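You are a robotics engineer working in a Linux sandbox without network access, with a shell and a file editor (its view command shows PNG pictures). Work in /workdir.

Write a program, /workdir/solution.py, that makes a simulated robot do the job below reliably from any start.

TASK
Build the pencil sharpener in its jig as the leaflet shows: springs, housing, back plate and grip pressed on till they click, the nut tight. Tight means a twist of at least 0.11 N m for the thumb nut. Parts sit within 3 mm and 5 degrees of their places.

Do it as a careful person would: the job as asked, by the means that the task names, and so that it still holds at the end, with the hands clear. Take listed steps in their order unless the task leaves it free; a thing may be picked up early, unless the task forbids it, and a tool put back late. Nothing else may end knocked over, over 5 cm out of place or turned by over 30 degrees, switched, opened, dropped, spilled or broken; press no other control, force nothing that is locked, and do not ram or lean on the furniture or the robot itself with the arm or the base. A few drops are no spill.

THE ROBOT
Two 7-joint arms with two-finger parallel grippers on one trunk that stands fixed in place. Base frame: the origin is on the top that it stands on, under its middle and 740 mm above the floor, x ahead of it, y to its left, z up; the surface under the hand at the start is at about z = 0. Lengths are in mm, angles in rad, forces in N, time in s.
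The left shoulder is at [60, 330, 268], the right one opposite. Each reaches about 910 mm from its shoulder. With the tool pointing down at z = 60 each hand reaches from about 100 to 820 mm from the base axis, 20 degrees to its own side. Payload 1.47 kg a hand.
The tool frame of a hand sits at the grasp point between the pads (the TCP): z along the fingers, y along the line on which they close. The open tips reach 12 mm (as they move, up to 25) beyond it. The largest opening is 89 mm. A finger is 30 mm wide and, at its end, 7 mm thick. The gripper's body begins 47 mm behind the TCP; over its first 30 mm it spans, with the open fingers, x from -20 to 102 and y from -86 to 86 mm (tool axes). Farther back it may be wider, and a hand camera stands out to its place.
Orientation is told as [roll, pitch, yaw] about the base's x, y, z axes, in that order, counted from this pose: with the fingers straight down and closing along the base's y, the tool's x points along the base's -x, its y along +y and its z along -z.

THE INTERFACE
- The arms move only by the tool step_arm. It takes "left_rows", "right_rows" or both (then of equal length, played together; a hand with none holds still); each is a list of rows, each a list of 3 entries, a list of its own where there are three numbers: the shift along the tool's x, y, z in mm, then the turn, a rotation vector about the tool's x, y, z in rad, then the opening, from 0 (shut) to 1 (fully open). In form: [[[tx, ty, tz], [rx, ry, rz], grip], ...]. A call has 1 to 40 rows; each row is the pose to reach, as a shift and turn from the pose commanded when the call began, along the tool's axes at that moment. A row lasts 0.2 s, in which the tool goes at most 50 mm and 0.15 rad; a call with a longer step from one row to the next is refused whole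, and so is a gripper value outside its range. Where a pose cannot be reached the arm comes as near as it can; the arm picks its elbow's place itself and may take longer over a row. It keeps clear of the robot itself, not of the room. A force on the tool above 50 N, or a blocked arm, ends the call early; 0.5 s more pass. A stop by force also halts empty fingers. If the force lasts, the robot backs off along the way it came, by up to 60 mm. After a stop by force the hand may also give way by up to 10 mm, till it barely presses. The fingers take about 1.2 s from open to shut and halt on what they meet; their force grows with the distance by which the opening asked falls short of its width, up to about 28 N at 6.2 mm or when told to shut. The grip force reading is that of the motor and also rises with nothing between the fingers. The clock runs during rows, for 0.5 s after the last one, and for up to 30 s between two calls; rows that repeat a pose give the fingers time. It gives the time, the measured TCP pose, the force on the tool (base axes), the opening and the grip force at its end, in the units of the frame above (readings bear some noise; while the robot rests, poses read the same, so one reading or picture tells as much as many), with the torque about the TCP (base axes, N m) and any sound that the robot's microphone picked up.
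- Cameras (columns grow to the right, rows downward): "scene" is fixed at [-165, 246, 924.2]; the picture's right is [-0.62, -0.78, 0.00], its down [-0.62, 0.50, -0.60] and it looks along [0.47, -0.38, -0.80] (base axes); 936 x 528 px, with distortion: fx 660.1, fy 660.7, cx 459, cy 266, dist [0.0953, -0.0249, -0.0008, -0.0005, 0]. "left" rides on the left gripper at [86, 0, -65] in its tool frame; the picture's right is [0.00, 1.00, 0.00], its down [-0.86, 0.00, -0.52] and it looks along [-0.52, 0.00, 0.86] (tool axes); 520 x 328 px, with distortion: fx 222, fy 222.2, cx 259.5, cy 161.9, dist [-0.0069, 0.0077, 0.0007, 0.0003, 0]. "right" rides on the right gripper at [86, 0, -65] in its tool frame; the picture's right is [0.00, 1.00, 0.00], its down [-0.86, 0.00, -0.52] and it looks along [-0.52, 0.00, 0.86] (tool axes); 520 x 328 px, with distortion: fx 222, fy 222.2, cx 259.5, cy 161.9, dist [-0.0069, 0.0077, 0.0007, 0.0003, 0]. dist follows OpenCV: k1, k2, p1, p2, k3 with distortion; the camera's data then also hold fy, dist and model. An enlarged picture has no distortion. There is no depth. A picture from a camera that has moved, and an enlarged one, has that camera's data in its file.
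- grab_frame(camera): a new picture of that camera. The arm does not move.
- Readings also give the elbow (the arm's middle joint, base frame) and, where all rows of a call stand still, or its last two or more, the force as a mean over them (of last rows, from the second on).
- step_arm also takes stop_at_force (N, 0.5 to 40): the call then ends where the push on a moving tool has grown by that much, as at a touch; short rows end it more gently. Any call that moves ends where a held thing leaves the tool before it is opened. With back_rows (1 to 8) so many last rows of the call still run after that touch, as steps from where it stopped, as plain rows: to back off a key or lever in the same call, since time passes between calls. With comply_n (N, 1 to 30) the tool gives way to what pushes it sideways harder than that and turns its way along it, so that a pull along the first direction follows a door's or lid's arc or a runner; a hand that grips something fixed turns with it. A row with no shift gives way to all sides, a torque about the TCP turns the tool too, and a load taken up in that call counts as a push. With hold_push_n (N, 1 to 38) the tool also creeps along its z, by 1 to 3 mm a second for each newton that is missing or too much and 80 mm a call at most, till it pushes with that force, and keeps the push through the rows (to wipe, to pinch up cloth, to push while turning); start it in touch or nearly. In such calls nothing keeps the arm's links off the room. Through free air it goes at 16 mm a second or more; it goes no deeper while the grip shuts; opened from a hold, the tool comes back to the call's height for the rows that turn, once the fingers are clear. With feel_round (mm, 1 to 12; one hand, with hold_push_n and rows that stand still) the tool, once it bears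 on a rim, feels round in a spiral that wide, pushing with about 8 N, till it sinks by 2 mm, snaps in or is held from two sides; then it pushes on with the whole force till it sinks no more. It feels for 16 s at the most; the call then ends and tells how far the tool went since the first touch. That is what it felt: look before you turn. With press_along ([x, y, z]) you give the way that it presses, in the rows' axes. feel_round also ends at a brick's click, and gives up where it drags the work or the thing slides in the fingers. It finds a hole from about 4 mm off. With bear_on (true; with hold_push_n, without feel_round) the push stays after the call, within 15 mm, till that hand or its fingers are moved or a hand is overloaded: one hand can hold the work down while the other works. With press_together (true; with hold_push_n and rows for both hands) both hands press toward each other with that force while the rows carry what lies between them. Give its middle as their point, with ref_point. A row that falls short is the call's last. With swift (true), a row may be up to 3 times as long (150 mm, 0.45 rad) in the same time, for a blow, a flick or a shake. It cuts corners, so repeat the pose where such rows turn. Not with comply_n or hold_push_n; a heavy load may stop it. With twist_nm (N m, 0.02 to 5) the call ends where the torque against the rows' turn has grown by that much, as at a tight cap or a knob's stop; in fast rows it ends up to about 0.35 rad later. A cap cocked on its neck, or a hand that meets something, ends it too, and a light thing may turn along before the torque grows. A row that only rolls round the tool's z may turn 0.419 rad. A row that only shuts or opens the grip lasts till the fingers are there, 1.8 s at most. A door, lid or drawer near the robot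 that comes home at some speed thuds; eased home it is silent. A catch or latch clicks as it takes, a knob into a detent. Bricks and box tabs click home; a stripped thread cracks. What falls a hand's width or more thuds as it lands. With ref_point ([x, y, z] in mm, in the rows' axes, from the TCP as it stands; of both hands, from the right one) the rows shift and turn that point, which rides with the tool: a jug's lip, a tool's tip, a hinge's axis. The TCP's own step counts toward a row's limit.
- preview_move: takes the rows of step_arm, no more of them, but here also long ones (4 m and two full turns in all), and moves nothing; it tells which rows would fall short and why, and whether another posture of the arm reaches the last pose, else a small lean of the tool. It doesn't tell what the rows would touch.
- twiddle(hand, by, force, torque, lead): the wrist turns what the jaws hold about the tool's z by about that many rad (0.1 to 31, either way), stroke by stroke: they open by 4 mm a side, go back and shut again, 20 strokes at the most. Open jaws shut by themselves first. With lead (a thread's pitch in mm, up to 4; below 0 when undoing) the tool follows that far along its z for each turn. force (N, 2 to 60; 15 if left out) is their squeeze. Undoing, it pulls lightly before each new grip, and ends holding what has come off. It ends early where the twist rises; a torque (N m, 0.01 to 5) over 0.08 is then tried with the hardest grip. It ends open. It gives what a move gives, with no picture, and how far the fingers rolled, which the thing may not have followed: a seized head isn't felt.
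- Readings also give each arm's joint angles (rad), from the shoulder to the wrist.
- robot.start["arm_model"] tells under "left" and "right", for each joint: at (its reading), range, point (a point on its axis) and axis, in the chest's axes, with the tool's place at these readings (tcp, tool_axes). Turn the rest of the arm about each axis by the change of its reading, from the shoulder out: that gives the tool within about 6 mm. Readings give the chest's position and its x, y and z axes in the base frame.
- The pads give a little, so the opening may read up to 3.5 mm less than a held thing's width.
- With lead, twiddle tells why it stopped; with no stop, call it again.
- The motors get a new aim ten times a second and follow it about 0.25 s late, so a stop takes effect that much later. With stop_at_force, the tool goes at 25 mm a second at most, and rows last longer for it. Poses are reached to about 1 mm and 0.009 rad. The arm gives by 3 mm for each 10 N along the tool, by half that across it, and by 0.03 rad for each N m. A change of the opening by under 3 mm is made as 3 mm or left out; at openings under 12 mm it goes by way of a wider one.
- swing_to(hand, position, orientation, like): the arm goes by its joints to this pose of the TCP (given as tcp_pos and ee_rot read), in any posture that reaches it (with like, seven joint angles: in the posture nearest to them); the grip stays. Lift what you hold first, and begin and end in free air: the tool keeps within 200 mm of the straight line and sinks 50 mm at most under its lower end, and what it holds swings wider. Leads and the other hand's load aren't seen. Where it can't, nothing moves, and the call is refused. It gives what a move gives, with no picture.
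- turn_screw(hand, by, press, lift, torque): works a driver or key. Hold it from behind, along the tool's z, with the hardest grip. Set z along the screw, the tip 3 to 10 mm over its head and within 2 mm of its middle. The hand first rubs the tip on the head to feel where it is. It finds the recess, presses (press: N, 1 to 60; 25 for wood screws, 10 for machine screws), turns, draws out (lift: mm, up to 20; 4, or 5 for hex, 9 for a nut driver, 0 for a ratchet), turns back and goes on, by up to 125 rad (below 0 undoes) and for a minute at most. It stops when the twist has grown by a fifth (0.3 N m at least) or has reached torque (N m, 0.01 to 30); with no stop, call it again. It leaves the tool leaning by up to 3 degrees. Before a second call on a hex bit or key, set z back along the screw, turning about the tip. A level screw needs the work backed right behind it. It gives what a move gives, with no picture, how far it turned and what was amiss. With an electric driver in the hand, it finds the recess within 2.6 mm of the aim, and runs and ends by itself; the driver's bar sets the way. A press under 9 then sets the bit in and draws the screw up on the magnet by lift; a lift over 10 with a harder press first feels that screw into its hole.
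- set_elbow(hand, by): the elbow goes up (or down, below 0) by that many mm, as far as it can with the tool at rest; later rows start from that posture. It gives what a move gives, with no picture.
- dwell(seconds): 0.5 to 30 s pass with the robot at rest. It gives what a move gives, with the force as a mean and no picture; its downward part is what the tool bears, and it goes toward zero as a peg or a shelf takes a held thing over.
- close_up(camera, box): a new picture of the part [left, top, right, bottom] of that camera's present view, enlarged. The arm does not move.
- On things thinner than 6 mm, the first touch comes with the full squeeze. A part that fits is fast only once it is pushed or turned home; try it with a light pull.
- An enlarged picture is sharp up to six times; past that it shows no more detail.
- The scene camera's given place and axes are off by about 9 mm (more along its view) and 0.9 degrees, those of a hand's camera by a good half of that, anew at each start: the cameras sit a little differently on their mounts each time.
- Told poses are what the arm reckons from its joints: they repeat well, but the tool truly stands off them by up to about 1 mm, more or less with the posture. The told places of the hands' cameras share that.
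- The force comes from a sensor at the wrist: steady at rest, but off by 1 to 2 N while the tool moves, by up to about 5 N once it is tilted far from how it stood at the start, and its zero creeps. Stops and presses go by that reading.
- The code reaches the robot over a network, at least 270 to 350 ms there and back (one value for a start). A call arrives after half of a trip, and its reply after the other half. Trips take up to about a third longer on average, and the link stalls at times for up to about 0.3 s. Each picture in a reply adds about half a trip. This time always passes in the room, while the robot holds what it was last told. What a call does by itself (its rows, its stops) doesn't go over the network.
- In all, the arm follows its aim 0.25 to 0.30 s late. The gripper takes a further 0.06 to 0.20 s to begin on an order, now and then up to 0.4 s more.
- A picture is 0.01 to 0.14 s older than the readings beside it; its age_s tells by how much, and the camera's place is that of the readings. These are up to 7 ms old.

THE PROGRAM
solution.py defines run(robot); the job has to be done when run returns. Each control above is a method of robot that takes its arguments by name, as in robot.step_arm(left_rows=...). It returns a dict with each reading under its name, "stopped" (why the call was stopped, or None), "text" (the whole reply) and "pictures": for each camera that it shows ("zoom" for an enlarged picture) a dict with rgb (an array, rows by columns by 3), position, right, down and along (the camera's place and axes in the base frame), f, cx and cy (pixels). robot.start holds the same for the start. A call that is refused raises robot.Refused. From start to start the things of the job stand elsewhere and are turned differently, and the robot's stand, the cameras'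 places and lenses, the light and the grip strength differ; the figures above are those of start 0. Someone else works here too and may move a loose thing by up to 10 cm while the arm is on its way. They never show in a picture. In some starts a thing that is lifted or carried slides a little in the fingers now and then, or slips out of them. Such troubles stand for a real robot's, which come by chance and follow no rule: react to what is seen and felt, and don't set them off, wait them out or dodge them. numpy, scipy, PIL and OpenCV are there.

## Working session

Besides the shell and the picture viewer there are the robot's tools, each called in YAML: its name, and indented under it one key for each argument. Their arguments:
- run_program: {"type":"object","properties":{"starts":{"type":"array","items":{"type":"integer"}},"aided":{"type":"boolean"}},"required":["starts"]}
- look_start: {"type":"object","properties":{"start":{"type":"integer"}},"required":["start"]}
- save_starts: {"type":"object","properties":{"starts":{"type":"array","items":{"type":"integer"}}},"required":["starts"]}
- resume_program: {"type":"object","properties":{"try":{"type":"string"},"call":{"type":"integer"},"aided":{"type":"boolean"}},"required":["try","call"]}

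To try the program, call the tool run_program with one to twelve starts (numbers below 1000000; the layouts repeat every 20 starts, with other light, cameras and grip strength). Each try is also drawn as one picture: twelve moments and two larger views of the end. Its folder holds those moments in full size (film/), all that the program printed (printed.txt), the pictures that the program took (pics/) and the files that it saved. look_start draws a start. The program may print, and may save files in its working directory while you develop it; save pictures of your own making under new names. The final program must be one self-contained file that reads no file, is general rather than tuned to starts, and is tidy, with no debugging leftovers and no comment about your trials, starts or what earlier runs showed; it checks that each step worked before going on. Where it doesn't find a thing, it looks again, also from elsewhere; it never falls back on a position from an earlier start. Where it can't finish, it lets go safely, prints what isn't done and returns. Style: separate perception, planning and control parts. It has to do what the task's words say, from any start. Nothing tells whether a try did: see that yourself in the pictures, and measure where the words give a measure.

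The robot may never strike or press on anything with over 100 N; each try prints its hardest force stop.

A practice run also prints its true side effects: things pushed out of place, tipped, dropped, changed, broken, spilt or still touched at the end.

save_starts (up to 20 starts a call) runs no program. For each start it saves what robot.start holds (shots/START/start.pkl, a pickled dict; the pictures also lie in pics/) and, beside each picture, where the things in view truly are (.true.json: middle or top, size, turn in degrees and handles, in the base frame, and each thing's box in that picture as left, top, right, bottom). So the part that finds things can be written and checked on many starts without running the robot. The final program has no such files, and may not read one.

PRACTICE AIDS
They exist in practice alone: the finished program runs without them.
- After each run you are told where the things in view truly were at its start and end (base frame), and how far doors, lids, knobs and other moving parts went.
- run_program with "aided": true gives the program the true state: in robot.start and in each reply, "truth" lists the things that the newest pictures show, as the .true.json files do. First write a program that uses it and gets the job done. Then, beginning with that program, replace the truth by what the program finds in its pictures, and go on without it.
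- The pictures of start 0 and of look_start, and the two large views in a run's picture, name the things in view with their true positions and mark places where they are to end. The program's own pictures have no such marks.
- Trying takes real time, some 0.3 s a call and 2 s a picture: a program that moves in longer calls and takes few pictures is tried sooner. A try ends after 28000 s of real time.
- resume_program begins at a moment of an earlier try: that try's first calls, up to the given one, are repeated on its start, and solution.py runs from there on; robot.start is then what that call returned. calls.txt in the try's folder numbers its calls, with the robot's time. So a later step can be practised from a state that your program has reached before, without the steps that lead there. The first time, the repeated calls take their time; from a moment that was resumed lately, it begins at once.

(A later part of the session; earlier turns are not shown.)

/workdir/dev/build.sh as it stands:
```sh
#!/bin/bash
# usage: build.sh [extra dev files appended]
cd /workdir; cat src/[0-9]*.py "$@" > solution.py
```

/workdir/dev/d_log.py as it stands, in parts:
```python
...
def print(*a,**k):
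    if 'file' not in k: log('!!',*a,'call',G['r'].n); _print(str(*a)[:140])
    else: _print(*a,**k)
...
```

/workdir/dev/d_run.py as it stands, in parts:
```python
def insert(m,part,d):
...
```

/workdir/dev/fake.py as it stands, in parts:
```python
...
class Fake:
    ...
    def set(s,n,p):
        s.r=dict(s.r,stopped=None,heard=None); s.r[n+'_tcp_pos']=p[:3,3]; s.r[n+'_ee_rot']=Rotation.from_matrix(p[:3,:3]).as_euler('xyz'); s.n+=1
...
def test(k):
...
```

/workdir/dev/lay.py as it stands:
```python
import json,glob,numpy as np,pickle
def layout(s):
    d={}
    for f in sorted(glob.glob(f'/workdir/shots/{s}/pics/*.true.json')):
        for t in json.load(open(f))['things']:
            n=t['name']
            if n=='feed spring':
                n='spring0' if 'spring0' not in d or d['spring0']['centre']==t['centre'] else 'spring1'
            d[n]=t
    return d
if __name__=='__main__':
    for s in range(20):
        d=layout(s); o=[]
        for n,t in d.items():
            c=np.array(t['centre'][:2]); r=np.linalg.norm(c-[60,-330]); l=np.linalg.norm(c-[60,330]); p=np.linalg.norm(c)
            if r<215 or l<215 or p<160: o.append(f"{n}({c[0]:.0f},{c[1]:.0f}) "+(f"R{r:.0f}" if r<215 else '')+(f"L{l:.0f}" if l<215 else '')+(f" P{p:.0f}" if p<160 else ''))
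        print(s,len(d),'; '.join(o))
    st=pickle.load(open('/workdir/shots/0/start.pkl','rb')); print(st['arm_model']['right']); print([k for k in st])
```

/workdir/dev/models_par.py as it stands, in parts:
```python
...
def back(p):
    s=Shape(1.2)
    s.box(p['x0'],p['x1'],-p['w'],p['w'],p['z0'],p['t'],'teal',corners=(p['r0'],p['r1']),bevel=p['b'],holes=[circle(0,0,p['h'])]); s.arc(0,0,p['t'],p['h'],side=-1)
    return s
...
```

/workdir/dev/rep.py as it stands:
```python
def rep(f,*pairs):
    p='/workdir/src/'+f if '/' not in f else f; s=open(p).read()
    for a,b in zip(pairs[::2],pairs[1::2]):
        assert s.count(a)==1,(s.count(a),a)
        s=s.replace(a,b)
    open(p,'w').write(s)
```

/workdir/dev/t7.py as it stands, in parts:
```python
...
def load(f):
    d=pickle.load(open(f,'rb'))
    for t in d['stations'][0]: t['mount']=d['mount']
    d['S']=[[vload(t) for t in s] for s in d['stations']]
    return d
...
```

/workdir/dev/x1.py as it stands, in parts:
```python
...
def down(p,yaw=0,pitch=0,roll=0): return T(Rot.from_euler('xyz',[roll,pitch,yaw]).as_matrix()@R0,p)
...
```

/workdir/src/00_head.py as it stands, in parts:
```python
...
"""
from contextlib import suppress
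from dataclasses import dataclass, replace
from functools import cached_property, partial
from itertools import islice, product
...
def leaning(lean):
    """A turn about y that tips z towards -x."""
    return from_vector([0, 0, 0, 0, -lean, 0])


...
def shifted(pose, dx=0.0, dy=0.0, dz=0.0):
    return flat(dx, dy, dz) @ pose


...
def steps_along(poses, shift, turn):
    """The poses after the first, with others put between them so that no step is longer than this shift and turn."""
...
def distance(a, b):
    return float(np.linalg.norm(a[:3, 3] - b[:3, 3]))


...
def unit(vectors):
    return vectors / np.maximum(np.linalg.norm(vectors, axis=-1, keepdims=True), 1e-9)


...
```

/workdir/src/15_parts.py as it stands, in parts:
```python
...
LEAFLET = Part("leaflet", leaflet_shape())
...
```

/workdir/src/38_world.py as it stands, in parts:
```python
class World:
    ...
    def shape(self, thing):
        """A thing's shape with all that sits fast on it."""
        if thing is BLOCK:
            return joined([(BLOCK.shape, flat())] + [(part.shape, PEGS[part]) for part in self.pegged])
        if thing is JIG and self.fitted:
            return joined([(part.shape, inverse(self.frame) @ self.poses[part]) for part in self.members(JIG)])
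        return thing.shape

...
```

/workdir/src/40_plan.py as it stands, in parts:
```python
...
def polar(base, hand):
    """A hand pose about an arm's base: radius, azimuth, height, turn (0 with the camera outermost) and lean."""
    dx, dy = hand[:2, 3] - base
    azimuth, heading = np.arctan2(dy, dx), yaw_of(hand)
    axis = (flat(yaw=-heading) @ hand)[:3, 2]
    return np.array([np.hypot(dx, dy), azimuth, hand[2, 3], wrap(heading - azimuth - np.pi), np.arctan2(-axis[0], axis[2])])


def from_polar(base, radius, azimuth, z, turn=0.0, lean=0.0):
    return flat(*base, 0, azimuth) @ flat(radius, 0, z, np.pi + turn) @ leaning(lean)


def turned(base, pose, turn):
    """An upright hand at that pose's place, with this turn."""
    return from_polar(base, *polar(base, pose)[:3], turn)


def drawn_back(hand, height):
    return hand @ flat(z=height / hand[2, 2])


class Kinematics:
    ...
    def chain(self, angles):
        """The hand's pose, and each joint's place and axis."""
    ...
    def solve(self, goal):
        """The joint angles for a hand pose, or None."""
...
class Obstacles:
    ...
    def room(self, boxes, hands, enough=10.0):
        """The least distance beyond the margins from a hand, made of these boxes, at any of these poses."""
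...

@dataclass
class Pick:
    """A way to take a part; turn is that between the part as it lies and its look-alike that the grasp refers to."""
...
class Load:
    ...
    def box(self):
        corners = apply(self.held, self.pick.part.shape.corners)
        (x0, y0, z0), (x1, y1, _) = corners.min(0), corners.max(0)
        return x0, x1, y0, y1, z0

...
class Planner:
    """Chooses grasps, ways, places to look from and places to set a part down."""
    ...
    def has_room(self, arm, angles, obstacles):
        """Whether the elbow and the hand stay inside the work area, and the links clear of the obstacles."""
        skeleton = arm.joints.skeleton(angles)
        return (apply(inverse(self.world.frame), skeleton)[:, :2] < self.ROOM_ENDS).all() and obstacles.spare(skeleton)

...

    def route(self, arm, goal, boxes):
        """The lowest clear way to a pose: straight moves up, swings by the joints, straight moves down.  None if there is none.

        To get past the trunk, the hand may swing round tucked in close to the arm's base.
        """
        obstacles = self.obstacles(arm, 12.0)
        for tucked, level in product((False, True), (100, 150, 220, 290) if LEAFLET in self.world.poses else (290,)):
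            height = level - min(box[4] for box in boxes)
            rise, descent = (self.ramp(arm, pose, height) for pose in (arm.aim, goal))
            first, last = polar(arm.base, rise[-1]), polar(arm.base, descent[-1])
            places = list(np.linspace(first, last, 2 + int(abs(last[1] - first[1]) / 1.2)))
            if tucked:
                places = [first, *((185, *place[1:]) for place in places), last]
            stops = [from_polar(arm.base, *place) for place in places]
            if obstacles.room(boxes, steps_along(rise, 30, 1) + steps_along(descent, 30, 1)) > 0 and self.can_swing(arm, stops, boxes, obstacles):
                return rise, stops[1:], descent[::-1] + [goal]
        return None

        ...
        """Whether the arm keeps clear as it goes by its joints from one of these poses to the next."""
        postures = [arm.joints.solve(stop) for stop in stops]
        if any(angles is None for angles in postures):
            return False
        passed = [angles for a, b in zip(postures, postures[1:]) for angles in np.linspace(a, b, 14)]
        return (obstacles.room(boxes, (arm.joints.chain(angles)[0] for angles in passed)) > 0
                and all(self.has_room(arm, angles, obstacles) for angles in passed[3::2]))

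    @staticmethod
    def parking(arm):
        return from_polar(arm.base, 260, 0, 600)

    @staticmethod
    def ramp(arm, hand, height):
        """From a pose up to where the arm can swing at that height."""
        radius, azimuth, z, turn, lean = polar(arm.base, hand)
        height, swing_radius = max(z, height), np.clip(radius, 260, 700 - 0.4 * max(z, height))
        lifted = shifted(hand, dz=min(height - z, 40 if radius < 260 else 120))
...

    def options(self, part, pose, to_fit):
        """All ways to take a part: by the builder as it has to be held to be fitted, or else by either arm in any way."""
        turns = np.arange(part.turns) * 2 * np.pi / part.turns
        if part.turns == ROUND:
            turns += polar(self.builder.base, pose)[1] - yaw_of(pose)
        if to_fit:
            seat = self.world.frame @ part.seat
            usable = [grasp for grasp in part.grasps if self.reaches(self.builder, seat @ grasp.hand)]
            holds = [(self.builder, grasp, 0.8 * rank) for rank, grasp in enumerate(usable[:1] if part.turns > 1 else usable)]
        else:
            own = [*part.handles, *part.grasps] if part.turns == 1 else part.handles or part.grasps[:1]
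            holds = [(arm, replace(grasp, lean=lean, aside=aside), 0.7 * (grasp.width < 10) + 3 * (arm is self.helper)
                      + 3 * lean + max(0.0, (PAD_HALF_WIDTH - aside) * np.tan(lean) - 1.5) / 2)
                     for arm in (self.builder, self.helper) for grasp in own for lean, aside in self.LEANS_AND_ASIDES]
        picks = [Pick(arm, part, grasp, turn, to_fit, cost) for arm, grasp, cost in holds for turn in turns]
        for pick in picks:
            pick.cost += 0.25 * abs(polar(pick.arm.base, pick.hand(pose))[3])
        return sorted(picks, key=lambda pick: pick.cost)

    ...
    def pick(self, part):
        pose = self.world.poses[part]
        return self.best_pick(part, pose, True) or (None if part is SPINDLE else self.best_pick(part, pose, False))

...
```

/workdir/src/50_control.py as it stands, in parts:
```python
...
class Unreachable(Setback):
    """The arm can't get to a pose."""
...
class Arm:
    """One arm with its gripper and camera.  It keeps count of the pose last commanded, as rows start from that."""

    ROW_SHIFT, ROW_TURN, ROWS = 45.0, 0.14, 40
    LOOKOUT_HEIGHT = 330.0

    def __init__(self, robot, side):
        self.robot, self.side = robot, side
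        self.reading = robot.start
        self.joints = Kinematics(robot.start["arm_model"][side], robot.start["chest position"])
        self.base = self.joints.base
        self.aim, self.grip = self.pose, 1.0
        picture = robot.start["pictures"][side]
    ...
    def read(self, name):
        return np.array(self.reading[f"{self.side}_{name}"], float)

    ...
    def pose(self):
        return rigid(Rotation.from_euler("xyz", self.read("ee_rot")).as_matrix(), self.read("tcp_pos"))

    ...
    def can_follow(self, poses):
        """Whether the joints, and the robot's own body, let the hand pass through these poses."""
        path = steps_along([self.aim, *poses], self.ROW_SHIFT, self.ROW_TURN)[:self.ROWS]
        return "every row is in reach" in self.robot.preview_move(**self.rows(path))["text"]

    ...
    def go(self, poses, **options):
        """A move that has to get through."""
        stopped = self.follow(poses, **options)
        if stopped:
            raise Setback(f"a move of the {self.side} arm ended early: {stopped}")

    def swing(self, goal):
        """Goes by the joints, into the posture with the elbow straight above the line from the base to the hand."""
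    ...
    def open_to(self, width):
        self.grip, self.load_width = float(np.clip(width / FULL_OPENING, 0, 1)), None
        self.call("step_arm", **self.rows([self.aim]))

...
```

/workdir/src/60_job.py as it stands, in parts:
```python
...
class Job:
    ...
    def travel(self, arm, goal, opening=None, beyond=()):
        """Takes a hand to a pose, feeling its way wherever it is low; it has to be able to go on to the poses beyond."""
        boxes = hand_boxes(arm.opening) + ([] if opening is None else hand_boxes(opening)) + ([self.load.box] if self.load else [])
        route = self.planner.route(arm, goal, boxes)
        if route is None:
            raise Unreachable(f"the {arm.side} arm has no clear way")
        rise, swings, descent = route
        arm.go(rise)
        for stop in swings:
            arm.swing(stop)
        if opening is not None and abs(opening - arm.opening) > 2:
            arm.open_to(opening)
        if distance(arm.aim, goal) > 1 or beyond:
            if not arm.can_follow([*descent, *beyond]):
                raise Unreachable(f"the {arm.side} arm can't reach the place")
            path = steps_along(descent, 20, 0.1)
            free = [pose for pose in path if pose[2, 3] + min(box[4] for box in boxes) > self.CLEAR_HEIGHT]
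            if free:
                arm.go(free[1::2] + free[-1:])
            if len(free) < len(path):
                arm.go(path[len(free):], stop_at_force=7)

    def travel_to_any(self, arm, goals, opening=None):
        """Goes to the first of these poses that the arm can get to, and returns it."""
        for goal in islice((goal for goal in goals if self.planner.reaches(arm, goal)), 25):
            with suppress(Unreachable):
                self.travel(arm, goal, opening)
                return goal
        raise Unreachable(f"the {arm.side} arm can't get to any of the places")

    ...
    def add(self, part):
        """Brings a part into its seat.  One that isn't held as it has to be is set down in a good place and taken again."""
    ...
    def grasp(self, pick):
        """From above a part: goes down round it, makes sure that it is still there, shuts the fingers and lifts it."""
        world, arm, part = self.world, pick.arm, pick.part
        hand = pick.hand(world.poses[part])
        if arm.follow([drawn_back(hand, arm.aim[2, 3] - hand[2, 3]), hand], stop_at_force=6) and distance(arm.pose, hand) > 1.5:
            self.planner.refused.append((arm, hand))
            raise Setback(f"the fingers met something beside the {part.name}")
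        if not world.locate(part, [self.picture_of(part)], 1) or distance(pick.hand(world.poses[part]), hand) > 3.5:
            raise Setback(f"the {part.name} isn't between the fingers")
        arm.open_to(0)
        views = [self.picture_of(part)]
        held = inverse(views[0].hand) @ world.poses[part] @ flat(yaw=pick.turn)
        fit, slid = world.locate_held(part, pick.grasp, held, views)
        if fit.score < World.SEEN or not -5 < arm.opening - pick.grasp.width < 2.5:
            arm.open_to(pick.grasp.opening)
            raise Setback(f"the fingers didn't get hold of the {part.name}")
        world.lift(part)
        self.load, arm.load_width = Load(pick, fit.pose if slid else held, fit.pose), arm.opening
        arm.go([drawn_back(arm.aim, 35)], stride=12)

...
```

```bash
cd /workdir && cat > /tmp/e.py <<'EOF'
import sys; sys.path.insert(0,'dev')
from rep import rep
s=open('src/40_plan.py').read()
a=s.index("    def route(self, arm, goal, boxes):"); b=s.index("    @staticmethod\n    def parking")
rep('40_plan.py', s[a:b], '''    def route(self, arm, goal, boxes, load):
        """A clear way to a pose, or None.  An empty hand takes the lowest one; a part is carried low and over bare table."""
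        obstacles, lowest = self.obstacles(arm, 12.0), min(box[4] for box in boxes)
        levels = (60, 100, 150, 220, 290)[0 if load else 1:] if LEAFLET in self.world.poses else (290,)
        ways = [Way(arm, goal, level - lowest, tucked) for tucked in (False, True) for level in levels]
        if load:
            things = cKDTree(obstacles.points[:, :2])
            ways = [way.slow(bulge) for way in ways for bulge in ([0] if way.tucked else (0, 40, -40, 80, -80, 120, -120))]
            ways.sort(key=lambda way: (way.tucked, way.risk(things, load)))
        cramped = []
        for way in ways:
            if obstacles.room(boxes, steps_along(way.descent, 30, 0.3)) > 0 and self.can_swing(arm, way.stops, boxes, obstacles):
                if obstacles.room(boxes, steps_along(way.rise, 30, 0.3)) > 0:
                    return way
                cramped.append(way)
        return max(cramped, key=lambda way: way.height, default=None)

    def can_swing(self, arm, stops, boxes, obstacles):
        """Whether the arm keeps clear as it goes by its joints from one of these poses to the next."""
        if obstacles.room(boxes, stops) <= 0:
            return False
        postures = [arm.joints.solve(stop) for stop in stops]
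        if any(angles is None for angles in postures):
            return False
        passed = [angles for a, b in zip(postures, postures[1:]) for angles in np.linspace(a, b, 3 + int(np.abs(b - a).max() / 0.12))[1:]]
        return (obstacles.room(boxes, (arm.joints.chain(angles)[0] for angles in passed)) > 0
                and all(self.has_room(arm, angles, obstacles) for angles in passed[::-2]))

''')
s=open('src/40_plan.py').read()
a=s.index("    @staticmethod\n    def ramp"); b=s.index("    def options(")
rep('40_plan.py', s[a:b], '',
'''@dataclass
class Pick:''','''class Way:
    """From where a hand is to a goal: straight moves up to a height, stops round the arm's base, straight moves down.

    To get past the trunk, the hand may go round tucked in close to the base.
    """

    def __init__(self, arm, goal, height, tucked):
        self.base, self.height, self.tucked = arm.base, height, tucked
        self.rise, self.descent = self.ramp(arm.aim), self.ramp(goal)[::-1]
        first, last = polar(self.base, self.rise[-1]), polar(self.base, self.descent[0])
        self.places = np.linspace(first, last, 2 + int(abs(last[1] - first[1]) / 1.2))
        if tucked:
            self.places = np.array([first, *((185, *place[1:]) for place in self.places), last])
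        self.stops = [from_polar(self.base, *place) for place in self.places]

    def ramp(self, hand):
        """From a pose up to where the arm can swing."""
        radius, azimuth, z, turn, lean = polar(self.base, hand)
        height = max(z, self.height)
        lifted = shifted(hand, dz=min(height - z, 40 if radius < 260 else 120))
        radius, turn = np.clip(radius, 260, 700 - 0.4 * height), np.clip(turn, -2.95, 2.95)
        return [lifted, from_polar(self.base, radius, azimuth, height, turn, lean if 0 < lean < 0.65 else 0.0)]

    def slow(self, bulge):
        """The same way for straight moves: the hand turns first, and then passes close stops that bulge to one side."""
        places = np.vstack([np.linspace(a, b, 6)[1:] for a, b in zip(self.places, self.places[1:])])
        side = unit((self.stops[-1] - self.stops[0])[[1, 0], 3] * (1, -1))
        way = copy(self)
        way.stops = self.stops[:1]
        for share, place in zip(np.linspace(0, 1, len(places) + 1), [self.places[0], *places]):
            stop = shifted(from_polar(self.base, *place), *bulge * np.sin(np.pi * share) * side)
            way.stops.append(turned(self.base, stop, self.places[-1][3]) @ leaning(place[4]))
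        return way

    def risk(self, things, load):
        """Grows with the height, with the length, and most with the stretch on which the part hangs over other things."""
        points = np.array([(stop @ load.held)[:2, 3] for stop in steps_along(self.stops[1:], 10, 9)])
        over = things.query(points)[0] < min(load.pick.part.shape.radius, 40) + 12
        return self.height + np.linalg.norm(np.diff(points, axis=0), axis=1) @ (over[1:] + 0.15)


@dataclass
class Pick:''')
rep('00_head.py','from contextlib import suppress\n','from contextlib import suppress\nfrom copy import copy\n')
s=open('src/60_job.py').read()
a=s.index("        route = self.planner.route("); b=s.index("    def travel_to_any")
rep('60_job.py', s[a:b], '''        way = self.planner.route(arm, goal, boxes, self.load)
        if way is None:
            raise Unreachable(f"the {arm.side} arm has no clear way")
        stride = Arm.CARRYING_SHIFT if self.load else Arm.ROW_SHIFT
        arm.go(way.rise, stride=stride)
        if self.load:
            arm.swing(way.stops[1])
            arm.go(way.stops[2:], stride=stride)
        for stop in way.stops[-1 if self.load else 1:]:
            arm.swing(stop)
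        if opening is not None and abs(opening - arm.opening) > 2:
            arm.open_to(opening)
        if distance(arm.aim, goal) > 1 or beyond:
            if not arm.can_follow([*way.descent, goal, *beyond]):
                raise Unreachable(f"the {arm.side} arm can't reach the place")
            path = steps_along([*way.descent, goal], 20, 0.1)
            free = [pose for pose in path if pose[2, 3] + min(box[4] for box in boxes) > self.CLEAR_HEIGHT]
            if free:
                arm.go(free[1::2] + free[-1:], stride=stride)
            if len(free) < len(path):
                arm.go(path[len(free):], stop_at_force=7)

''','arm.go([drawn_back(arm.aim, 35)], stride=12)','arm.go([drawn_back(arm.aim, 35)], stop_at_force=12)')
rep('50_control.py','''    ROW_SHIFT, ROW_TURN, ROWS = 45.0, 0.14, 40
''','''    ROW_SHIFT, CARRYING_SHIFT, ROW_TURN, ROWS = 45.0, 24.0, 0.14, 40
''')
EOF
python /tmp/e.py && (time python dev/fake.py 0 3 5 9 > /tmp/f1.txt 2>&1 & time python dev/fake.py 1 7 12 18 > /tmp/f2.txt 2>&1; wait; cat /tmp/f1.txt /tmp/f2.txt)
```

```text
0 calls 382 t 840 cpu 8 | cal6 | collar:FETCH r r173 t0.3 l0.15/8 w18 c0.5 | thumb nut:FETCH r r163 t0.0 l0.15/8 w24 c0.4
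Setback in 'fit the ring gear': the right arm has no clear way.
Setback in 'fit the ring gear': the right arm has no clear way.
Setback in 'fit the ring gear': the right arm has no clear way.
Setback in 'fit the ring gear': the right arm has no clear way.
Setback in 'fit the ring gear': the right arm has no clear way.
Setback in 'fit the ring gear': the right arm has no clear way.
Setback in 'fit the ring gear': the right arm has no clear way.
Setback in 'fit the thumb nut': the right arm has no clear way.
Setback in 'fit the thumb nut': the right arm has no clear way.
Setback in 'fit the thumb nut': the right arm has no clear way.
Setback in 'fit the thumb nut': the right arm has no clear way.
Setback in 'fit the thumb nut': the right arm has no clear way.
Setback in 'fit the thumb nut': the right arm has no clear way.
Setback in 'fit the thumb nut': the right arm has no clear way.
3 calls 435 t 944 cpu 22 | cal6 | front plate:FETCH r r737 t2.0 l0.15/8 w8 c1.6 | bush:FETCH r r598 t-1.6 l0.15/8 w16 c0.8 | ring gear:fit r r493 t-0.1 l0.0/0.0 w42 c0.9 | STUCK can't fit the ring gear | cal6 | housing:FETCH l r467 t-1.2 l0.0/0 w58 c3.3 | crank:FETCH l r280 t-2.2 l0.6/14 w5 c6.1 | STUCK can't fit the thumb nut
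5 calls 412 t 916 cpu 8 | cal6 | chuck:fit r r324 t-1.0 l0.0/0.0 w46 c0.9 | drawer:fit r r414 t-1.9 l0.0/0.0 w46 c2.1 | ring gear:FETCH r r122 t0.6 l0.3/12 w42 c1.1 | collar:FETCH r r166 t0.0 l0.15/8 w18 c0.4 | crank:FETCH r r162 t-0.6 l0.15/8 w18 c0.6 | thumb nut:FETCH r r99 t0.0 l0.36/4 w24 c2.6
9 calls 456 t 990 cpu 8 | cal6 | chuck:FETCH r r315 t-1.2 l0.0/0 w5 c1.0 | front plate:FETCH r r477 t0.2 l0.0/0 w8 c0.7 | bush:FETCH r r93 t0.0 l0.36/4 w16 c3.9 | ring gear:FETCH r r130 t-0.1 l0.3/12 w42 c0.9 | collar:FETCH r r134 t0.0 l0.3/12 w18 c0.9
1 calls 426 t 937 cpu 9 | cal6 | chuck:FETCH r r308 t0.2 l0.0/0 w5 c0.7 | front plate:FETCH r r569 t-0.2 l0.0/0 w8 c0.8 | ring gear:FETCH r r123 t0.3 l0.3/12 w42 c1.0 | collar:FETCH r r157 t0.0 l0.15/8 w18 c0.4 | thumb nut:FETCH r r144 t0.0 l0.15/8 w24 c0.4
Setback in 'fit the thumb nut': there is no way to take the thumb nut.
Setback in 'fit the thumb nut': there is no way to take the thumb nut.
Setback in 'fit the thumb nut': there is no way to take the thumb nut.
Setback in 'fit the thumb nut': there is no way to take the thumb nut.
Setback in 'fit the thumb nut': there is no way to take the thumb nut.
Setback in 'fit the thumb nut': there is no way to take the thumb nut.
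Setback in 'fit the thumb nut': there is no way to take the thumb nut.
7 calls 397 t 865 cpu 16 | cal6 | chuck:FETCH r r373 t0.0 l0.0/0 w5 c0.7 | front plate:fit r r552 t-1.2 l0.0/0.0 w58 c2.1 | ring gear:FETCH r r103 t0.1 l0.3/12 w42 c0.9 | STUCK can't fit the thumb nut | grip:FETCH r r99 t0.0 l0.3/7 w17 c1.5
12 calls 467 t 1019 cpu 10 | cal6 | chuck:FETCH r r224 t-0.6 l0.0/0 w5 c0.9 | bush:FETCH r r132 t0.0 l0.3/12 w16 c0.9 | ring gear:FETCH r r110 t0.0 l0.3/12 w42 c0.9 | collar:FETCH r r97 t-0.2 l0.4/1 w18 c3.7 | thumb nut:FETCH r r102 t0.0 l0.45/13 w24 c1.4
18 calls 458 t 1005 cpu 7 | cal6 | chuck:FETCH r r230 t-0.3 l0.0/0 w5 c0.8 | front plate:fit r r449 t-1.2 l0.0/0.0 w58 c1.7 | bush:FETCH r r106 t0.0 l0.3/12 w16 c0.9 | drawer:FETCH r r329 t-1.2 l0.45/13 w46 c1.6 | ring gear:FETCH r r117 t0.4 l0.3/12 w56 c1.0 | collar:FETCH r r97 t0.0 l0.36/4 w18 c2.6
real	0m43.374s
user	0m31.081s
sys	0m0.509s

real	0m48.089s
user	0m35.339s
sys	0m0.627s
```

```bash
cd /workdir && cat > /tmp/t.py <<'EOF'
import sys
__name__='x'
exec(open('/workdir/dev/fake.py').read())
np.set_printoptions(suppress=True,precision=2,linewidth=200)
_route=Planner.route; seen=set()
def route(s,arm,goal,boxes,load):
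    w=_route(s,arm,goal,boxes,load)
    if w is None and load and load.pick.part not in seen:
        seen.add(load.pick.part)
        print(load.pick.part.name,polar(arm.base,arm.aim),polar(arm.base,goal))
        ob=s.obstacles(arm,12.); lowest=min(b[4] for b in boxes)
        for tucked in(0,1):
          for level in (60,100,150,220,290):
            w0=Way(arm,goal,level-lowest,tucked); w1=w0.slow(0)
            print(tucked,level,'fast',s.can_swing(arm,w0.stops,boxes,ob),'slow',[int(s.can_swing(arm,w1.stops[i:i+2],boxes,ob)) for i in range(len(w1.stops)-1)])
    return w
Planner.route=route
test(3)
EOF
python /tmp/t.py 2>&1 | grep -v Setback
```

```text
Traceback (most recent call last):
  File "/tmp/t.py", line 3, in <module>
    exec(open('/workdir/dev/fake.py').read())
    ~~~~^^^^^^^^^^^^^^^^^^^^^^^^^^^^^^^^^^^^^
  File "<string>", line 2, in <module>
  File "<string>", line 1, in <module>
  File "<string>", line 2, in <module>
  File "<string>", line 142, in <module>
AttributeError: 'NoneType' object has no attribute '__dict__'. Did you mean: '__dir__'?
```

```bash
cd /workdir && sed -i "s/^__name__='x'/sys.argv=sys.argv[:1]/" /tmp/t.py && python /tmp/t.py 2>&1 | grep -v Setback
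```

```text
ring gear [493.15   1.6   61.02  -0.09  -0.  ] [504.28   1.15 162.52  -2.72  -0.  ]
0 60 fast False slow [0, 1, 1, 1, 1, 0]
0 100 fast False slow [0, 1, 1, 1, 1, 1]
0 150 fast False slow [0, 1, 1, 1, 1, 1]
0 220 fast False slow [0, 1, 1, 1, 1, 1]
0 290 fast False slow [0, 1, 1, 1, 1, 1]
1 60 fast False slow [0, 1, 0, 0, 0, 0, 0, 0, 1, 1, 1, 1, 1, 1, 1, 1]
1 100 fast False slow [0, 1, 0, 0, 0, 1, 1, 1, 1, 1, 1, 1, 1, 1, 1, 1]
1 150 fast True slow [0, 1, 1, 0, 1, 1, 1, 1, 1, 1, 1, 1, 1, 1, 1, 1]
1 220 fast True slow [0, 1, 1, 1, 1, 1, 1, 1, 1, 1, 1, 1, 1, 1, 1, 1]
1 290 fast True slow [0, 1, 1, 1, 1, 1, 1, 1, 1, 1, 1, 1, 1, 1, 1, 1]
thumb nut [258.88   2.19  65.27   0.26  -0.  ] [504.28   1.15 171.77  -1.94  -0.  ]
0 60 fast False slow [0, 0, 0, 0, 1, 1]
0 100 fast False slow [0, 0, 0, 0, 1, 1]
0 150 fast False slow [0, 0, 0, 0, 1, 1]
0 220 fast False slow [0, 0, 0, 0, 1, 1]
0 290 fast False slow [0, 0, 0, 0, 1, 1]
1 60 fast False slow [0, 1, 1, 1, 0, 0, 0, 0, 1, 1, 1, 1, 1, 1, 1, 1]
1 100 fast True slow [0, 1, 1, 1, 1, 1, 1, 1, 1, 1, 1, 1, 1, 1, 1, 1]
1 150 fast True slow [0, 1, 1, 1, 1, 1, 1, 1, 1, 1, 1, 1, 1, 1, 1, 1]
1 220 fast True slow [0, 1, 1, 1, 1, 1, 1, 1, 1, 1, 1, 1, 1, 1, 1, 1]
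1 290 fast True slow [0, 1, 1, 1, 1, 1, 1, 1, 1, 1, 1, 1, 1, 1, 1, 1]
3 calls 435 t 944 cpu 15 | cal6 | front plate:FETCH r r737 t2.0 l0.15/8 w8 c1.6 | bush:FETCH r r598 t-1.6 l0.15/8 w16 c0.8 | ring gear:fit r r493 t-0.1 l0.0/0.0 w42 c0.9 | STUCK can't fit the ring gear | cal6 | housing:FETCH l r467 t-1.2 l0.0/0 w58 c3.3 | crank:FETCH l r280 t-2.2 l0.6/14 w5 c6.1 | STUCK can't fit the thumb nut
```

```bash
cd /workdir && cat > /tmp/e.py <<'EOF'
import sys; sys.path.insert(0,'dev')
from rep import rep
s=open('src/40_plan.py').read()
a=s.index("    def slow(self, bulge):"); b=s.index("    def risk(")
rep('40_plan.py', s[a:b], '''    def slowed(self, bulge, turn):
        """The same way by close stops for straight moves, bulging to one side; the hand swings to this turn for them, and back."""
        places = np.vstack([self.places[0], *(np.linspace(a, b, 6)[1:] for a, b in zip(self.places, self.places[1:]))])
        side = unit((self.stops[-1] - self.stops[0])[[1, 0], 3] * (1, -1))
        lane = [turned(self.base, shifted(from_polar(self.base, *place), *bulge * np.sin(angle) * side), turn) @ leaning(place[4])
                for place, angle in zip(places, np.linspace(0, np.pi, len(places)))]
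        way = copy(self)
        way.stops, way.slow = [self.stops[0], *lane, self.stops[-1]], True
        return way

''','self.base, self.height, self.tucked = arm.base, height, tucked','self.base, self.height, self.tucked, self.slow = arm.base, height, tucked, False',
'steps_along(self.stops[1:], 10, 9)','steps_along(self.stops[1:-1], 10, 9)',
'''            ways = [way.slow(bulge) for way in ways for bulge in ([0] if way.tucked else (0, 40, -40, 80, -80, 120, -120))]
            ways.sort(key=lambda way: (way.tucked, way.risk(things, load)))
''','''            slow = [way.slowed(bulge, turn) for way in ways for turn in way.places[[-1, 0], 3]
                    for bulge in ([0] if way.tucked else (0, 40, -40, 80, -80, 120, -120))]
            ways = sorted(slow, key=lambda way: (way.tucked, way.risk(things, load))) + ways
''')
rep('60_job.py','''        if self.load:
            arm.swing(way.stops[1])
            arm.go(way.stops[2:], stride=stride)
        for stop in way.stops[-1 if self.load else 1:]:
''','''        if way.slow:
            arm.swing(way.stops[1])
            arm.go(way.stops[2:-1], stride=stride)
        for stop in way.stops[-1 if way.slow else 1:]:
''')
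EOF
python /tmp/e.py && (time python dev/fake.py 3 5 13 > /tmp/f1.txt 2>&1 & time python dev/fake.py 2 6 15 17 19 > /tmp/f2.txt 2>&1; wait; cat /tmp/f1.txt /tmp/f2.txt); dev/build.sh dev/d_log.py
```

```text
3 calls 449 t 976 cpu 10 | cal6 | front plate:FETCH r r737 t2.0 l0.15/8 w8 c1.6 | bush:FETCH r r598 t-1.6 l0.15/8 w16 c0.8 | ring gear:fit r r493 t-0.1 l0.0/0.0 w42 c0.9 | cal6 | housing:FETCH l r467 t-1.2 l0.0/0 w58 c3.3 | crank:FETCH l r280 t-2.2 l0.6/14 w5 c6.1
5 calls 412 t 915 cpu 19 | cal6 | chuck:fit r r324 t-1.0 l0.0/0.0 w46 c0.9 | drawer:fit r r414 t-1.9 l0.0/0.0 w46 c2.1 | ring gear:FETCH r r122 t0.6 l0.3/12 w42 c1.1 | collar:FETCH r r166 t0.0 l0.15/8 w18 c0.4 | crank:FETCH r r162 t-0.6 l0.15/8 w18 c0.6 | thumb nut:FETCH r r99 t0.0 l0.36/4 w24 c2.6
13 calls 390 t 858 cpu 9 | cal6 | front plate:fit r r568 t-1.0 l0.0/0.0 w58 c0.8 | collar:FETCH r r137 t-0.0 l0.3/12 w18 c0.9 | crank:FETCH r r141 t0.1 l0.15/8 w5 c1.2
2 calls 439 t 960 cpu 8 | cal6 | chuck:FETCH r r185 t0.1 l0.0/0 w5 c0.7 | bush:FETCH r r127 t0.0 l0.3/12 w16 c0.9 | drawer:fit r r283 t-1.0 l0.0/0.0 w46 c1.2 | ring gear:FETCH r r172 t-0.1 l0.15/8 w42 c0.5 | collar:FETCH r r170 t0.0 l0.15/8 w18 c0.4 | crank:FETCH r r106 t-0.4 l0.3/12 w18 c1.0
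6 calls 489 t 1061 cpu 20 | cal6 | chuck:FETCH r r285 t-2.1 l0.0/0 w5 c1.2 | front plate:FETCH r r478 t-0.2 l0.0/0 w8 c0.7 | bush:FETCH r r109 t0.0 l0.3/12 w16 c0.9 | drawer:FETCH r r351 t-1.7 l0.45/13 w46 c1.8 | ring gear:FETCH r r142 t-0.0 l0.15/8 w42 c0.5 | collar:FETCH r r150 t0.0 l0.15/8 w18 c0.4 | crank:FETCH r r114 t0.0 l0.3/12 w5 c1.6
15 calls 398 t 883 cpu 9 | cal6 | bush:FETCH r r128 t0.0 l0.3/12 w16 c0.9 | ring gear:FETCH r r171 t-0.0 l0.15/8 w42 c0.5 | collar:FETCH r r120 t0.8 l0.3/12 w18 c1.1
17 calls 414 t 915 cpu 12 | cal6 | ring gear:FETCH r r147 t-0.1 l0.15/8 w42 c0.5 | collar:FETCH r r168 t0.0 l0.15/8 w18 c0.4 | crank:FETCH r r115 t0.1 l0.3/12 w5 c1.6 | grip:FETCH r r166 t0.0 l0.15/8 w17 c0.4
19 calls 416 t 912 cpu 9 | cal6 | chuck:FETCH r r378 t-0.1 l0.0/0 w5 c0.7 | spindle:fit r r361 t-2.0 l0.0/0.0 w8 c1.3 | collar:FETCH r r117 t0.5 l0.3/12 w18 c1.0 | crank:FETCH r r104 t-0.0 l0.3/12 w5 c1.6 | thumb nut:FETCH r r109 t0.0 l0.3/12 w24 c0.9
real	0m38.455s
user	0m36.623s
sys	0m0.294s

real	0m58.173s
user	1m31.395s
sys	0m1.015s
```

run_program:
  starts: [14,5,9]
  aided: true

```text
start 14: the program ran to its end; ended at 129 s after 80 calls; force stops 0; side effects: cs chuck is still touched; picture: runs/039_start14/film.png
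truly, at the start (base frame, mm): chuck middle [129.0, -24.0, 23.0], turned -82.0 degrees; front plate middle [129.0, 113.0, 29.0], turned -96.0 degrees; bush middle [154.0, -90.0, 7.0], turned -122.0 degrees; spindle middle [321.0, -275.0, 44.0], turned -76.0 degrees; fluted roller middle [333.0, -326.0, 26.0], turned -76.0 degrees; ring gear middle [118.0, -207.0, 4.0], turned -47.0 degrees; clear drawer middle [208.0, -4.0, 27.0], turned -102.0 degrees; collar middle [231.0, -319.0, 4.0], turned -68.0 degrees; feed spring middle [344.0, -369.0, 27.0], turned -76.0 degrees; feed spring middle [355.0, -413.0, 27.0], turned -76.0 degrees; housing middle [268.0, 279.0, 26.0], turned -92.0 degrees; back plate middle [304.0, 63.0, 6.0], turned -12.0 degrees; thumb nut middle [243.0, -503.0, 7.0], turned -128.0 degrees; crank grip middle [426.0, -454.0, 13.0], turned -118.0 degrees; leaflet middle [528.0, -58.0, 133.0], turned -98.0 degrees; pegged block middle [337.0, -340.0, 12.0], turned -76.0 degrees
truly, at the end (base frame, mm): chuck middle [304.0, -133.0, 286.0], turned -53.0 degrees; front plate middle [129.0, 113.0, 29.0], turned -96.0 degrees; bush middle [154.0, -90.0, 7.0], turned -122.0 degrees; spindle middle [321.0, -275.0, 44.0], turned -76.0 degrees; fluted roller middle [333.0, -326.0, 26.0], turned -76.0 degrees; ring gear middle [118.0, -207.0, 4.0], turned -47.0 degrees; clear drawer middle [208.0, -4.0, 27.0], turned -102.0 degrees; collar middle [231.0, -319.0, 4.0], turned -68.0 degrees; crank middle [163.0, -340.0, 12.0], turned -80.0 degrees; feed spring middle [344.0, -369.0, 27.0], turned -76.0 degrees; feed spring middle [355.0, -413.0, 27.0], turned -76.0 degrees; housing middle [268.0, 279.0, 26.0], turned -92.0 degrees; back plate middle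 [304.0, 63.0, 6.0], turned -12.0 degrees; thumb nut middle [243.0, -503.0, 7.0], turned -128.0 degrees; crank grip middle [426.0, -454.0, 13.0], turned -118.0 degrees; leaflet middle [528.0, -58.0, 133.0], turned -98.0 degrees
Setback in 'fit the chuck': the chuck isn't seen in the fingers.
Setback in 'fit the chuck': the chuck isn't seen in the fingers.
Setback in 'fit the chuck': the chuck isn't seen in the fingers.
Setback in 'fit the chuck': the chuck isn't seen in the fingers.
Setback in 'fit the chuck': the chuck isn't seen in the fingers.
Setback in 'fit the chuck': the chuck isn't seen in the fingers.
Setback in 'fit the chuck': the chuck isn't seen in the fingers.
Stopped: can't fit the chuck

start 5: the program ran to its end; ended at 1416 s after 793 calls; force stops 0; side effects: none; picture: runs/039_start5/film.png
truly, at the start (base frame, mm): chuck middle [170.0, -14.0, 23.0], turned -75.0 degrees; front plate middle [240.0, 166.0, 29.0], turned -81.0 degrees; bush middle [110.0, -104.0, 7.0], turned -67.0 degrees; spindle middle [319.0, -236.0, 44.0], turned -87.0 degrees; fluted roller middle [322.0, -287.0, 26.0], turned -87.0 degrees; ring gear middle [139.0, -233.0, 4.0], turned -63.0 degrees; clear drawer middle [130.0, 78.0, 27.0], turned -120.0 degrees; collar middle [219.0, -269.0, 4.0], turned -74.0 degrees; crank middle [184.0, -456.0, 12.0], turned -79.0 degrees; feed spring middle [324.0, -332.0, 27.0], turned -87.0 degrees; feed spring middle [326.0, -377.0, 27.0], turned -87.0 degrees; housing middle [295.0, 292.0, 26.0], turned -114.0 degrees; back plate middle [308.0, 32.0, 6.0], turned 14.0 degrees; thumb nut middle [129.0, -393.0, 7.0], turned -93.0 degrees; leaflet middle [521.0, -139.0, 133.0], turned -100.0 degrees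; pegged block middle [322.0, -302.0, 12.0], turned -87.0 degrees
truly, at the end (base frame, mm): chuck middle [305.0, -120.0, 33.0], turned -90.0 degrees; front plate middle [271.0, -120.0, 52.0], turned -90.0 degrees; spindle middle [293.0, -119.0, 77.0], turned 178.0 degrees; collar middle [296.0, -120.0, 95.0], turned -68.0 degrees; crank middle [274.0, -120.0, 112.0], turned 180.0 degrees; housing middle [271.0, -120.0, 57.0], turned -90.0 degrees; back plate middle [271.0, -120.0, 86.0], turned -90.0 degrees; thumb nut middle [295.0, -120.0, 115.0], turned 178.0 degrees; crank grip middle [250.0, -120.0, 120.0], turned -70.0 degrees; leaflet middle [521.0, -139.0, 133.0], turned -100.0 degrees; pegged block middle [322.0, -302.0, 12.0], turned -87.0 degrees
Setback in 'fit the collar': the collar isn't where it was.
Setback in 'fit the collar': the fingers met something beside the collar.
Setback in 'fit the collar': the fingers met something beside the collar.
Setback in 'fit the collar': the fingers met something beside the collar.
Setback in 'fit the collar': the fingers met something beside the collar.
Setback in 'fit the collar': the fingers met something beside the collar.
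The sharpener is built.

start 9: the program ran to its end; ended at 413 s after 285 calls; force stops 0; side effects: none; picture: runs/039_start9/film.png
truly, at the start (base frame, mm): chuck middle [125.0, -40.0, 23.0], turned -82.0 degrees; front plate middle [188.0, 111.0, 29.0], turned -98.0 degrees; bush middle [124.0, -271.0, 7.0], turned -87.0 degrees; spindle middle [308.0, -315.0, 44.0], turned -81.0 degrees; fluted roller middle [316.0, -365.0, 26.0], turned -81.0 degrees; ring gear middle [167.0, -411.0, 4.0], turned -40.0 degrees; clear drawer middle [177.0, 31.0, 27.0], turned -91.0 degrees; collar middle [193.0, -294.0, 4.0], turned -94.0 degrees; crank middle [211.0, -529.0, 12.0], turned -89.0 degrees; feed spring middle [323.0, -410.0, 27.0], turned -81.0 degrees; feed spring middle [329.0, -454.0, 27.0], turned -81.0 degrees; housing middle [163.0, 212.0, 26.0], turned -104.0 degrees; back plate middle [283.0, -21.0, 6.0], turned -21.0 degrees; thumb nut middle [337.0, -526.0, 7.0], turned -91.0 degrees; crank grip middle [153.0, -578.0, 13.0], turned -79.0 degrees; leaflet middle [516.0, -199.0, 133.0], turned -81.0 degrees
truly, at the end (base frame, mm): chuck middle [254.0, -170.0, 33.0], turned -90.0 degrees; front plate middle [220.0, -170.0, 52.0], turned -90.0 degrees; bush middle [124.0, -271.0, 7.0], turned -87.0 degrees; spindle middle [308.0, -315.0, 44.0], turned -81.0 degrees; fluted roller middle [316.0, -365.0, 26.0], turned -81.0 degrees; ring gear middle [167.0, -411.0, 4.0], turned -40.0 degrees; clear drawer middle [177.0, 31.0, 27.0], turned -91.0 degrees; collar middle [193.0, -294.0, 4.0], turned -94.0 degrees; crank middle [211.0, -529.0, 12.0], turned -89.0 degrees; feed spring middle [262.0, -154.0, 46.0], turned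 -110.0 degrees; feed spring middle [229.0, -187.0, 46.0], turned -105.0 degrees; housing middle [163.0, 212.0, 26.0], turned -104.0 degrees; back plate middle [283.0, -21.0, 6.0], turned -21.0 degrees; thumb nut middle [337.0, -526.0, 7.0], turned -91.0 degrees; crank grip middle [153.0, -578.0, 13.0], turned -79.0 degrees; leaflet middle [516.0, -199.0, 133.0], turned -81.0 degrees
Setback in 'fit the bush': there is no way to take the bush.
Setback in 'fit the bush': there is no way to take the bush.
Setback in 'fit the bush': there is no way to take the bush.
Setback in 'fit the bush': there is no way to take the bush.
Setback in 'fit the bush': there is no way to take the bush.
Setback in 'fit the bush': there is no way to take the bush.
Setback in 'fit the bush': there is no way to take the bush.
Stopped: can't fit the bush
```

```bash
cd /workdir; cat runs/039_start14/log.txt | cut -c1-220 | tail -40; echo; grep -n -A60 "== fit the bush" runs/039_start9/log.txt | cut -c1-330 | head -70
```

```text
   calibrate right [6.1 0.0 -0.5|-0.003 -0.001 0.005] jig [295.8 -120.3 0.4|0.000 0.000 -0.001]
== saved after find the jig call 38
== find the parts call 38 t 66.7 real 44 cpu 8 pics 13
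  002 spot front plate 0.84 [154.3 110.5 0.4|0.000 0.000 -0.109]  
  003 spot pegged block 0.77 [336.7 -340.3 0.4|0.000 0.000 -1.333]  
  005 spot back plate 0.89 [309.6 88.5 0.4|0.000 0.000 1.362]  
  006 spot chuck 0.77 [120.7 -25.6 0.4|0.000 0.000 0.146]  
  008 spot drawer 0.60 [208.0 -4.0 0.4|0.000 0.000 -0.223]  
  010 spot grip 0.61 [425.7 -454.6 0.4|0.000 0.000 -0.000]  
  011 spot thumb nut 0.90 [243.0 -503.0 0.4|0.000 0.000 -0.000]  
  012 spot collar 0.81 [230.5 -318.8 0.4|0.000 0.000 0.000]  
  013 spot bush 0.92 [153.4 -90.2 0.4|0.000 0.000 -0.000]  
  014 spot housing 0.86 [293.7 277.5 0.4|0.000 0.000 -0.040]  
  015 spot ring gear 0.81 [117.0 -206.8 0.4|0.000 0.000 3.109]  
  016 spot crank 0.75 [159.3 -319.0 0.4|0.000 0.000 1.739]  
   survey missing [] t90.1
== saved after find the parts call 56
== fit the chuck call 56 t 96.8 real 76 cpu 21 pics 25
   approach right FETCH [331.55   1.34  95.98  -1.2   -0.  ] w5 aside0 c1.0 t104.6
  017 locate chuck 0.75 [0.1 -0.4 -0.1|0.000 -0.000 -0.004] True truth[-0.3  0.8 -0.3] yaw -82.0 tilt 0
  018 locate chuck 0.70 [-0.2 0.2 -0.2|0.000 -0.000 -0.003] True truth[-0.1  0.7 -0.1] yaw -82.0 tilt 0
  019 locate_held chuck 0.67 (firm 0.67 loose 0.67) [0.3 0.2 -0.4|0.001 0.004 0.002]  truth[0.2 0.8 0. ] yaw -82.0 tilt 0
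   grasp w 4.8 now 4.8 F[-0.4 -0.5 -0.7]
  020 locate_held chuck 0.17 (firm 0.17 loose 0.20) [-0.6 -1.1 -0.3|0.001 0.001 0.009]  truth[  5.5   1.8 -22. ] yaw -86.0 tilt 3
!! Setback in 'fit the chuck': the chuck isn't seen in the fingers. call 69
  021 locate_held chuck 0.16 (firm 0.16 loose 0.19) [-0.6 -1.3 -0.3|0.002 0.000 0.009]  truth[  5.5   0.7 -22. ] yaw -86.0 tilt 3
!! Setback in 'fit the chuck': the chuck isn't seen in the fingers. call 70
  022 locate_held chuck 0.20 (firm 0.10 loose 0.20) SLID [4.9 -0.7 -8.4|0.002 0.189 -0.008]  truth[  7.    1.3 -12.8] yaw -86.0 tilt 3
!! Setback in 'fit the chuck': the chuck isn't seen in the fingers. call 71
  023 locate_held chuck 0.14 (firm 0.14 loose 0.20) [-0.7 -1.4 -0.3|0.003 -0.000 0.008]  truth[  5.4   0.5 -22.1] yaw -86.0 tilt 3
!! Setback in 'fit the chuck': the chuck isn't seen in the fingers. call 72
  024 locate_held chuck 0.15 (firm 0.15 loose 0.21) [0.6 -1.1 -0.2|0.001 0.005 0.012]  truth[  6.6   1.  -22. ] yaw -86.0 tilt 3
!! Setback in 'fit the chuck': the chuck isn't seen in the fingers. call 73
  025 locate_held chuck 0.16 (firm 0.16 loose 0.19) [0.5 -1.1 -0.3|0.001 -0.000 0.012]  truth[  6.6   1.  -22. ] yaw -86.0 tilt 3
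!! Setback in 'fit the chuck': the chuck isn't seen in the fingers. call 74
  026 locate_held chuck 0.16 (firm 0.16 loose 0.19) [0.5 -1.1 -0.3|0.000 0.001 0.010]  truth[  6.5   0.9 -22. ] yaw -86.0 tilt 3
!! Setback in 'fit the chuck': the chuck isn't seen in the fingers. call 75
  027 locate_held chuck 0.17 (firm 0.17 loose 0.18) [-0.8 -1.2 -0.3|0.003 -0.002 0.000]  truth[  5.5   0.7 -22.1] yaw -86.0 tilt 3
!! Stopped: can't fit the chuck call 80
== end call 80 t 128.5 real 104 cpu 24 pics 36

105:== fit the bush call 231 t 362.6 real 289 cpu 35 pics 63
106-!! Setback in 'fit the bush': there is no way to take the bush. call 231
107-  060 spot bush 0.86 [121.9 -271.2 0.4|0.000 0.000 -0.000]  
108-   survey missing [] t369.7
109-!! Setback in 'fit the bush': there is no way to take the bush. call 241
110-  061 spot bush 0.86 [121.9 -271.2 0.4|0.000 0.000 -0.000]  
111-   survey missing [] t376.2
112-!! Setback in 'fit the bush': there is no way to take the bush. call 249
113-  062 spot bush 0.86 [121.9 -271.2 0.4|0.000 0.000 -0.000]  
114-   survey missing [] t383.1
115-!! Setback in 'fit the bush': there is no way to take the bush. call 257
116-  063 spot bush 0.86 [121.9 -271.2 0.4|0.000 0.000 -0.000]  
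117-   survey missing [] t389.9
118-!! Setback in 'fit the bush': there is no way to take the bush. call 265
119-  064 spot bush 0.86 [121.9 -271.2 0.4|0.000 0.000 -0.000]  
120-   survey missing [] t396.9
121-!! Setback in 'fit the bush': there is no way to take the bush. call 273
122-  065 spot bush 0.86 [121.8 -271.2 0.4|0.000 0.000 -0.000]  
123-   survey missing [] t403.9
124-!! Setback in 'fit the bush': there is no way to take the bush. call 281
125-!! Stopped: can't fit the bush call 285
126-== end call 285 t 412.7 real 339 cpu 43 pics 99
```

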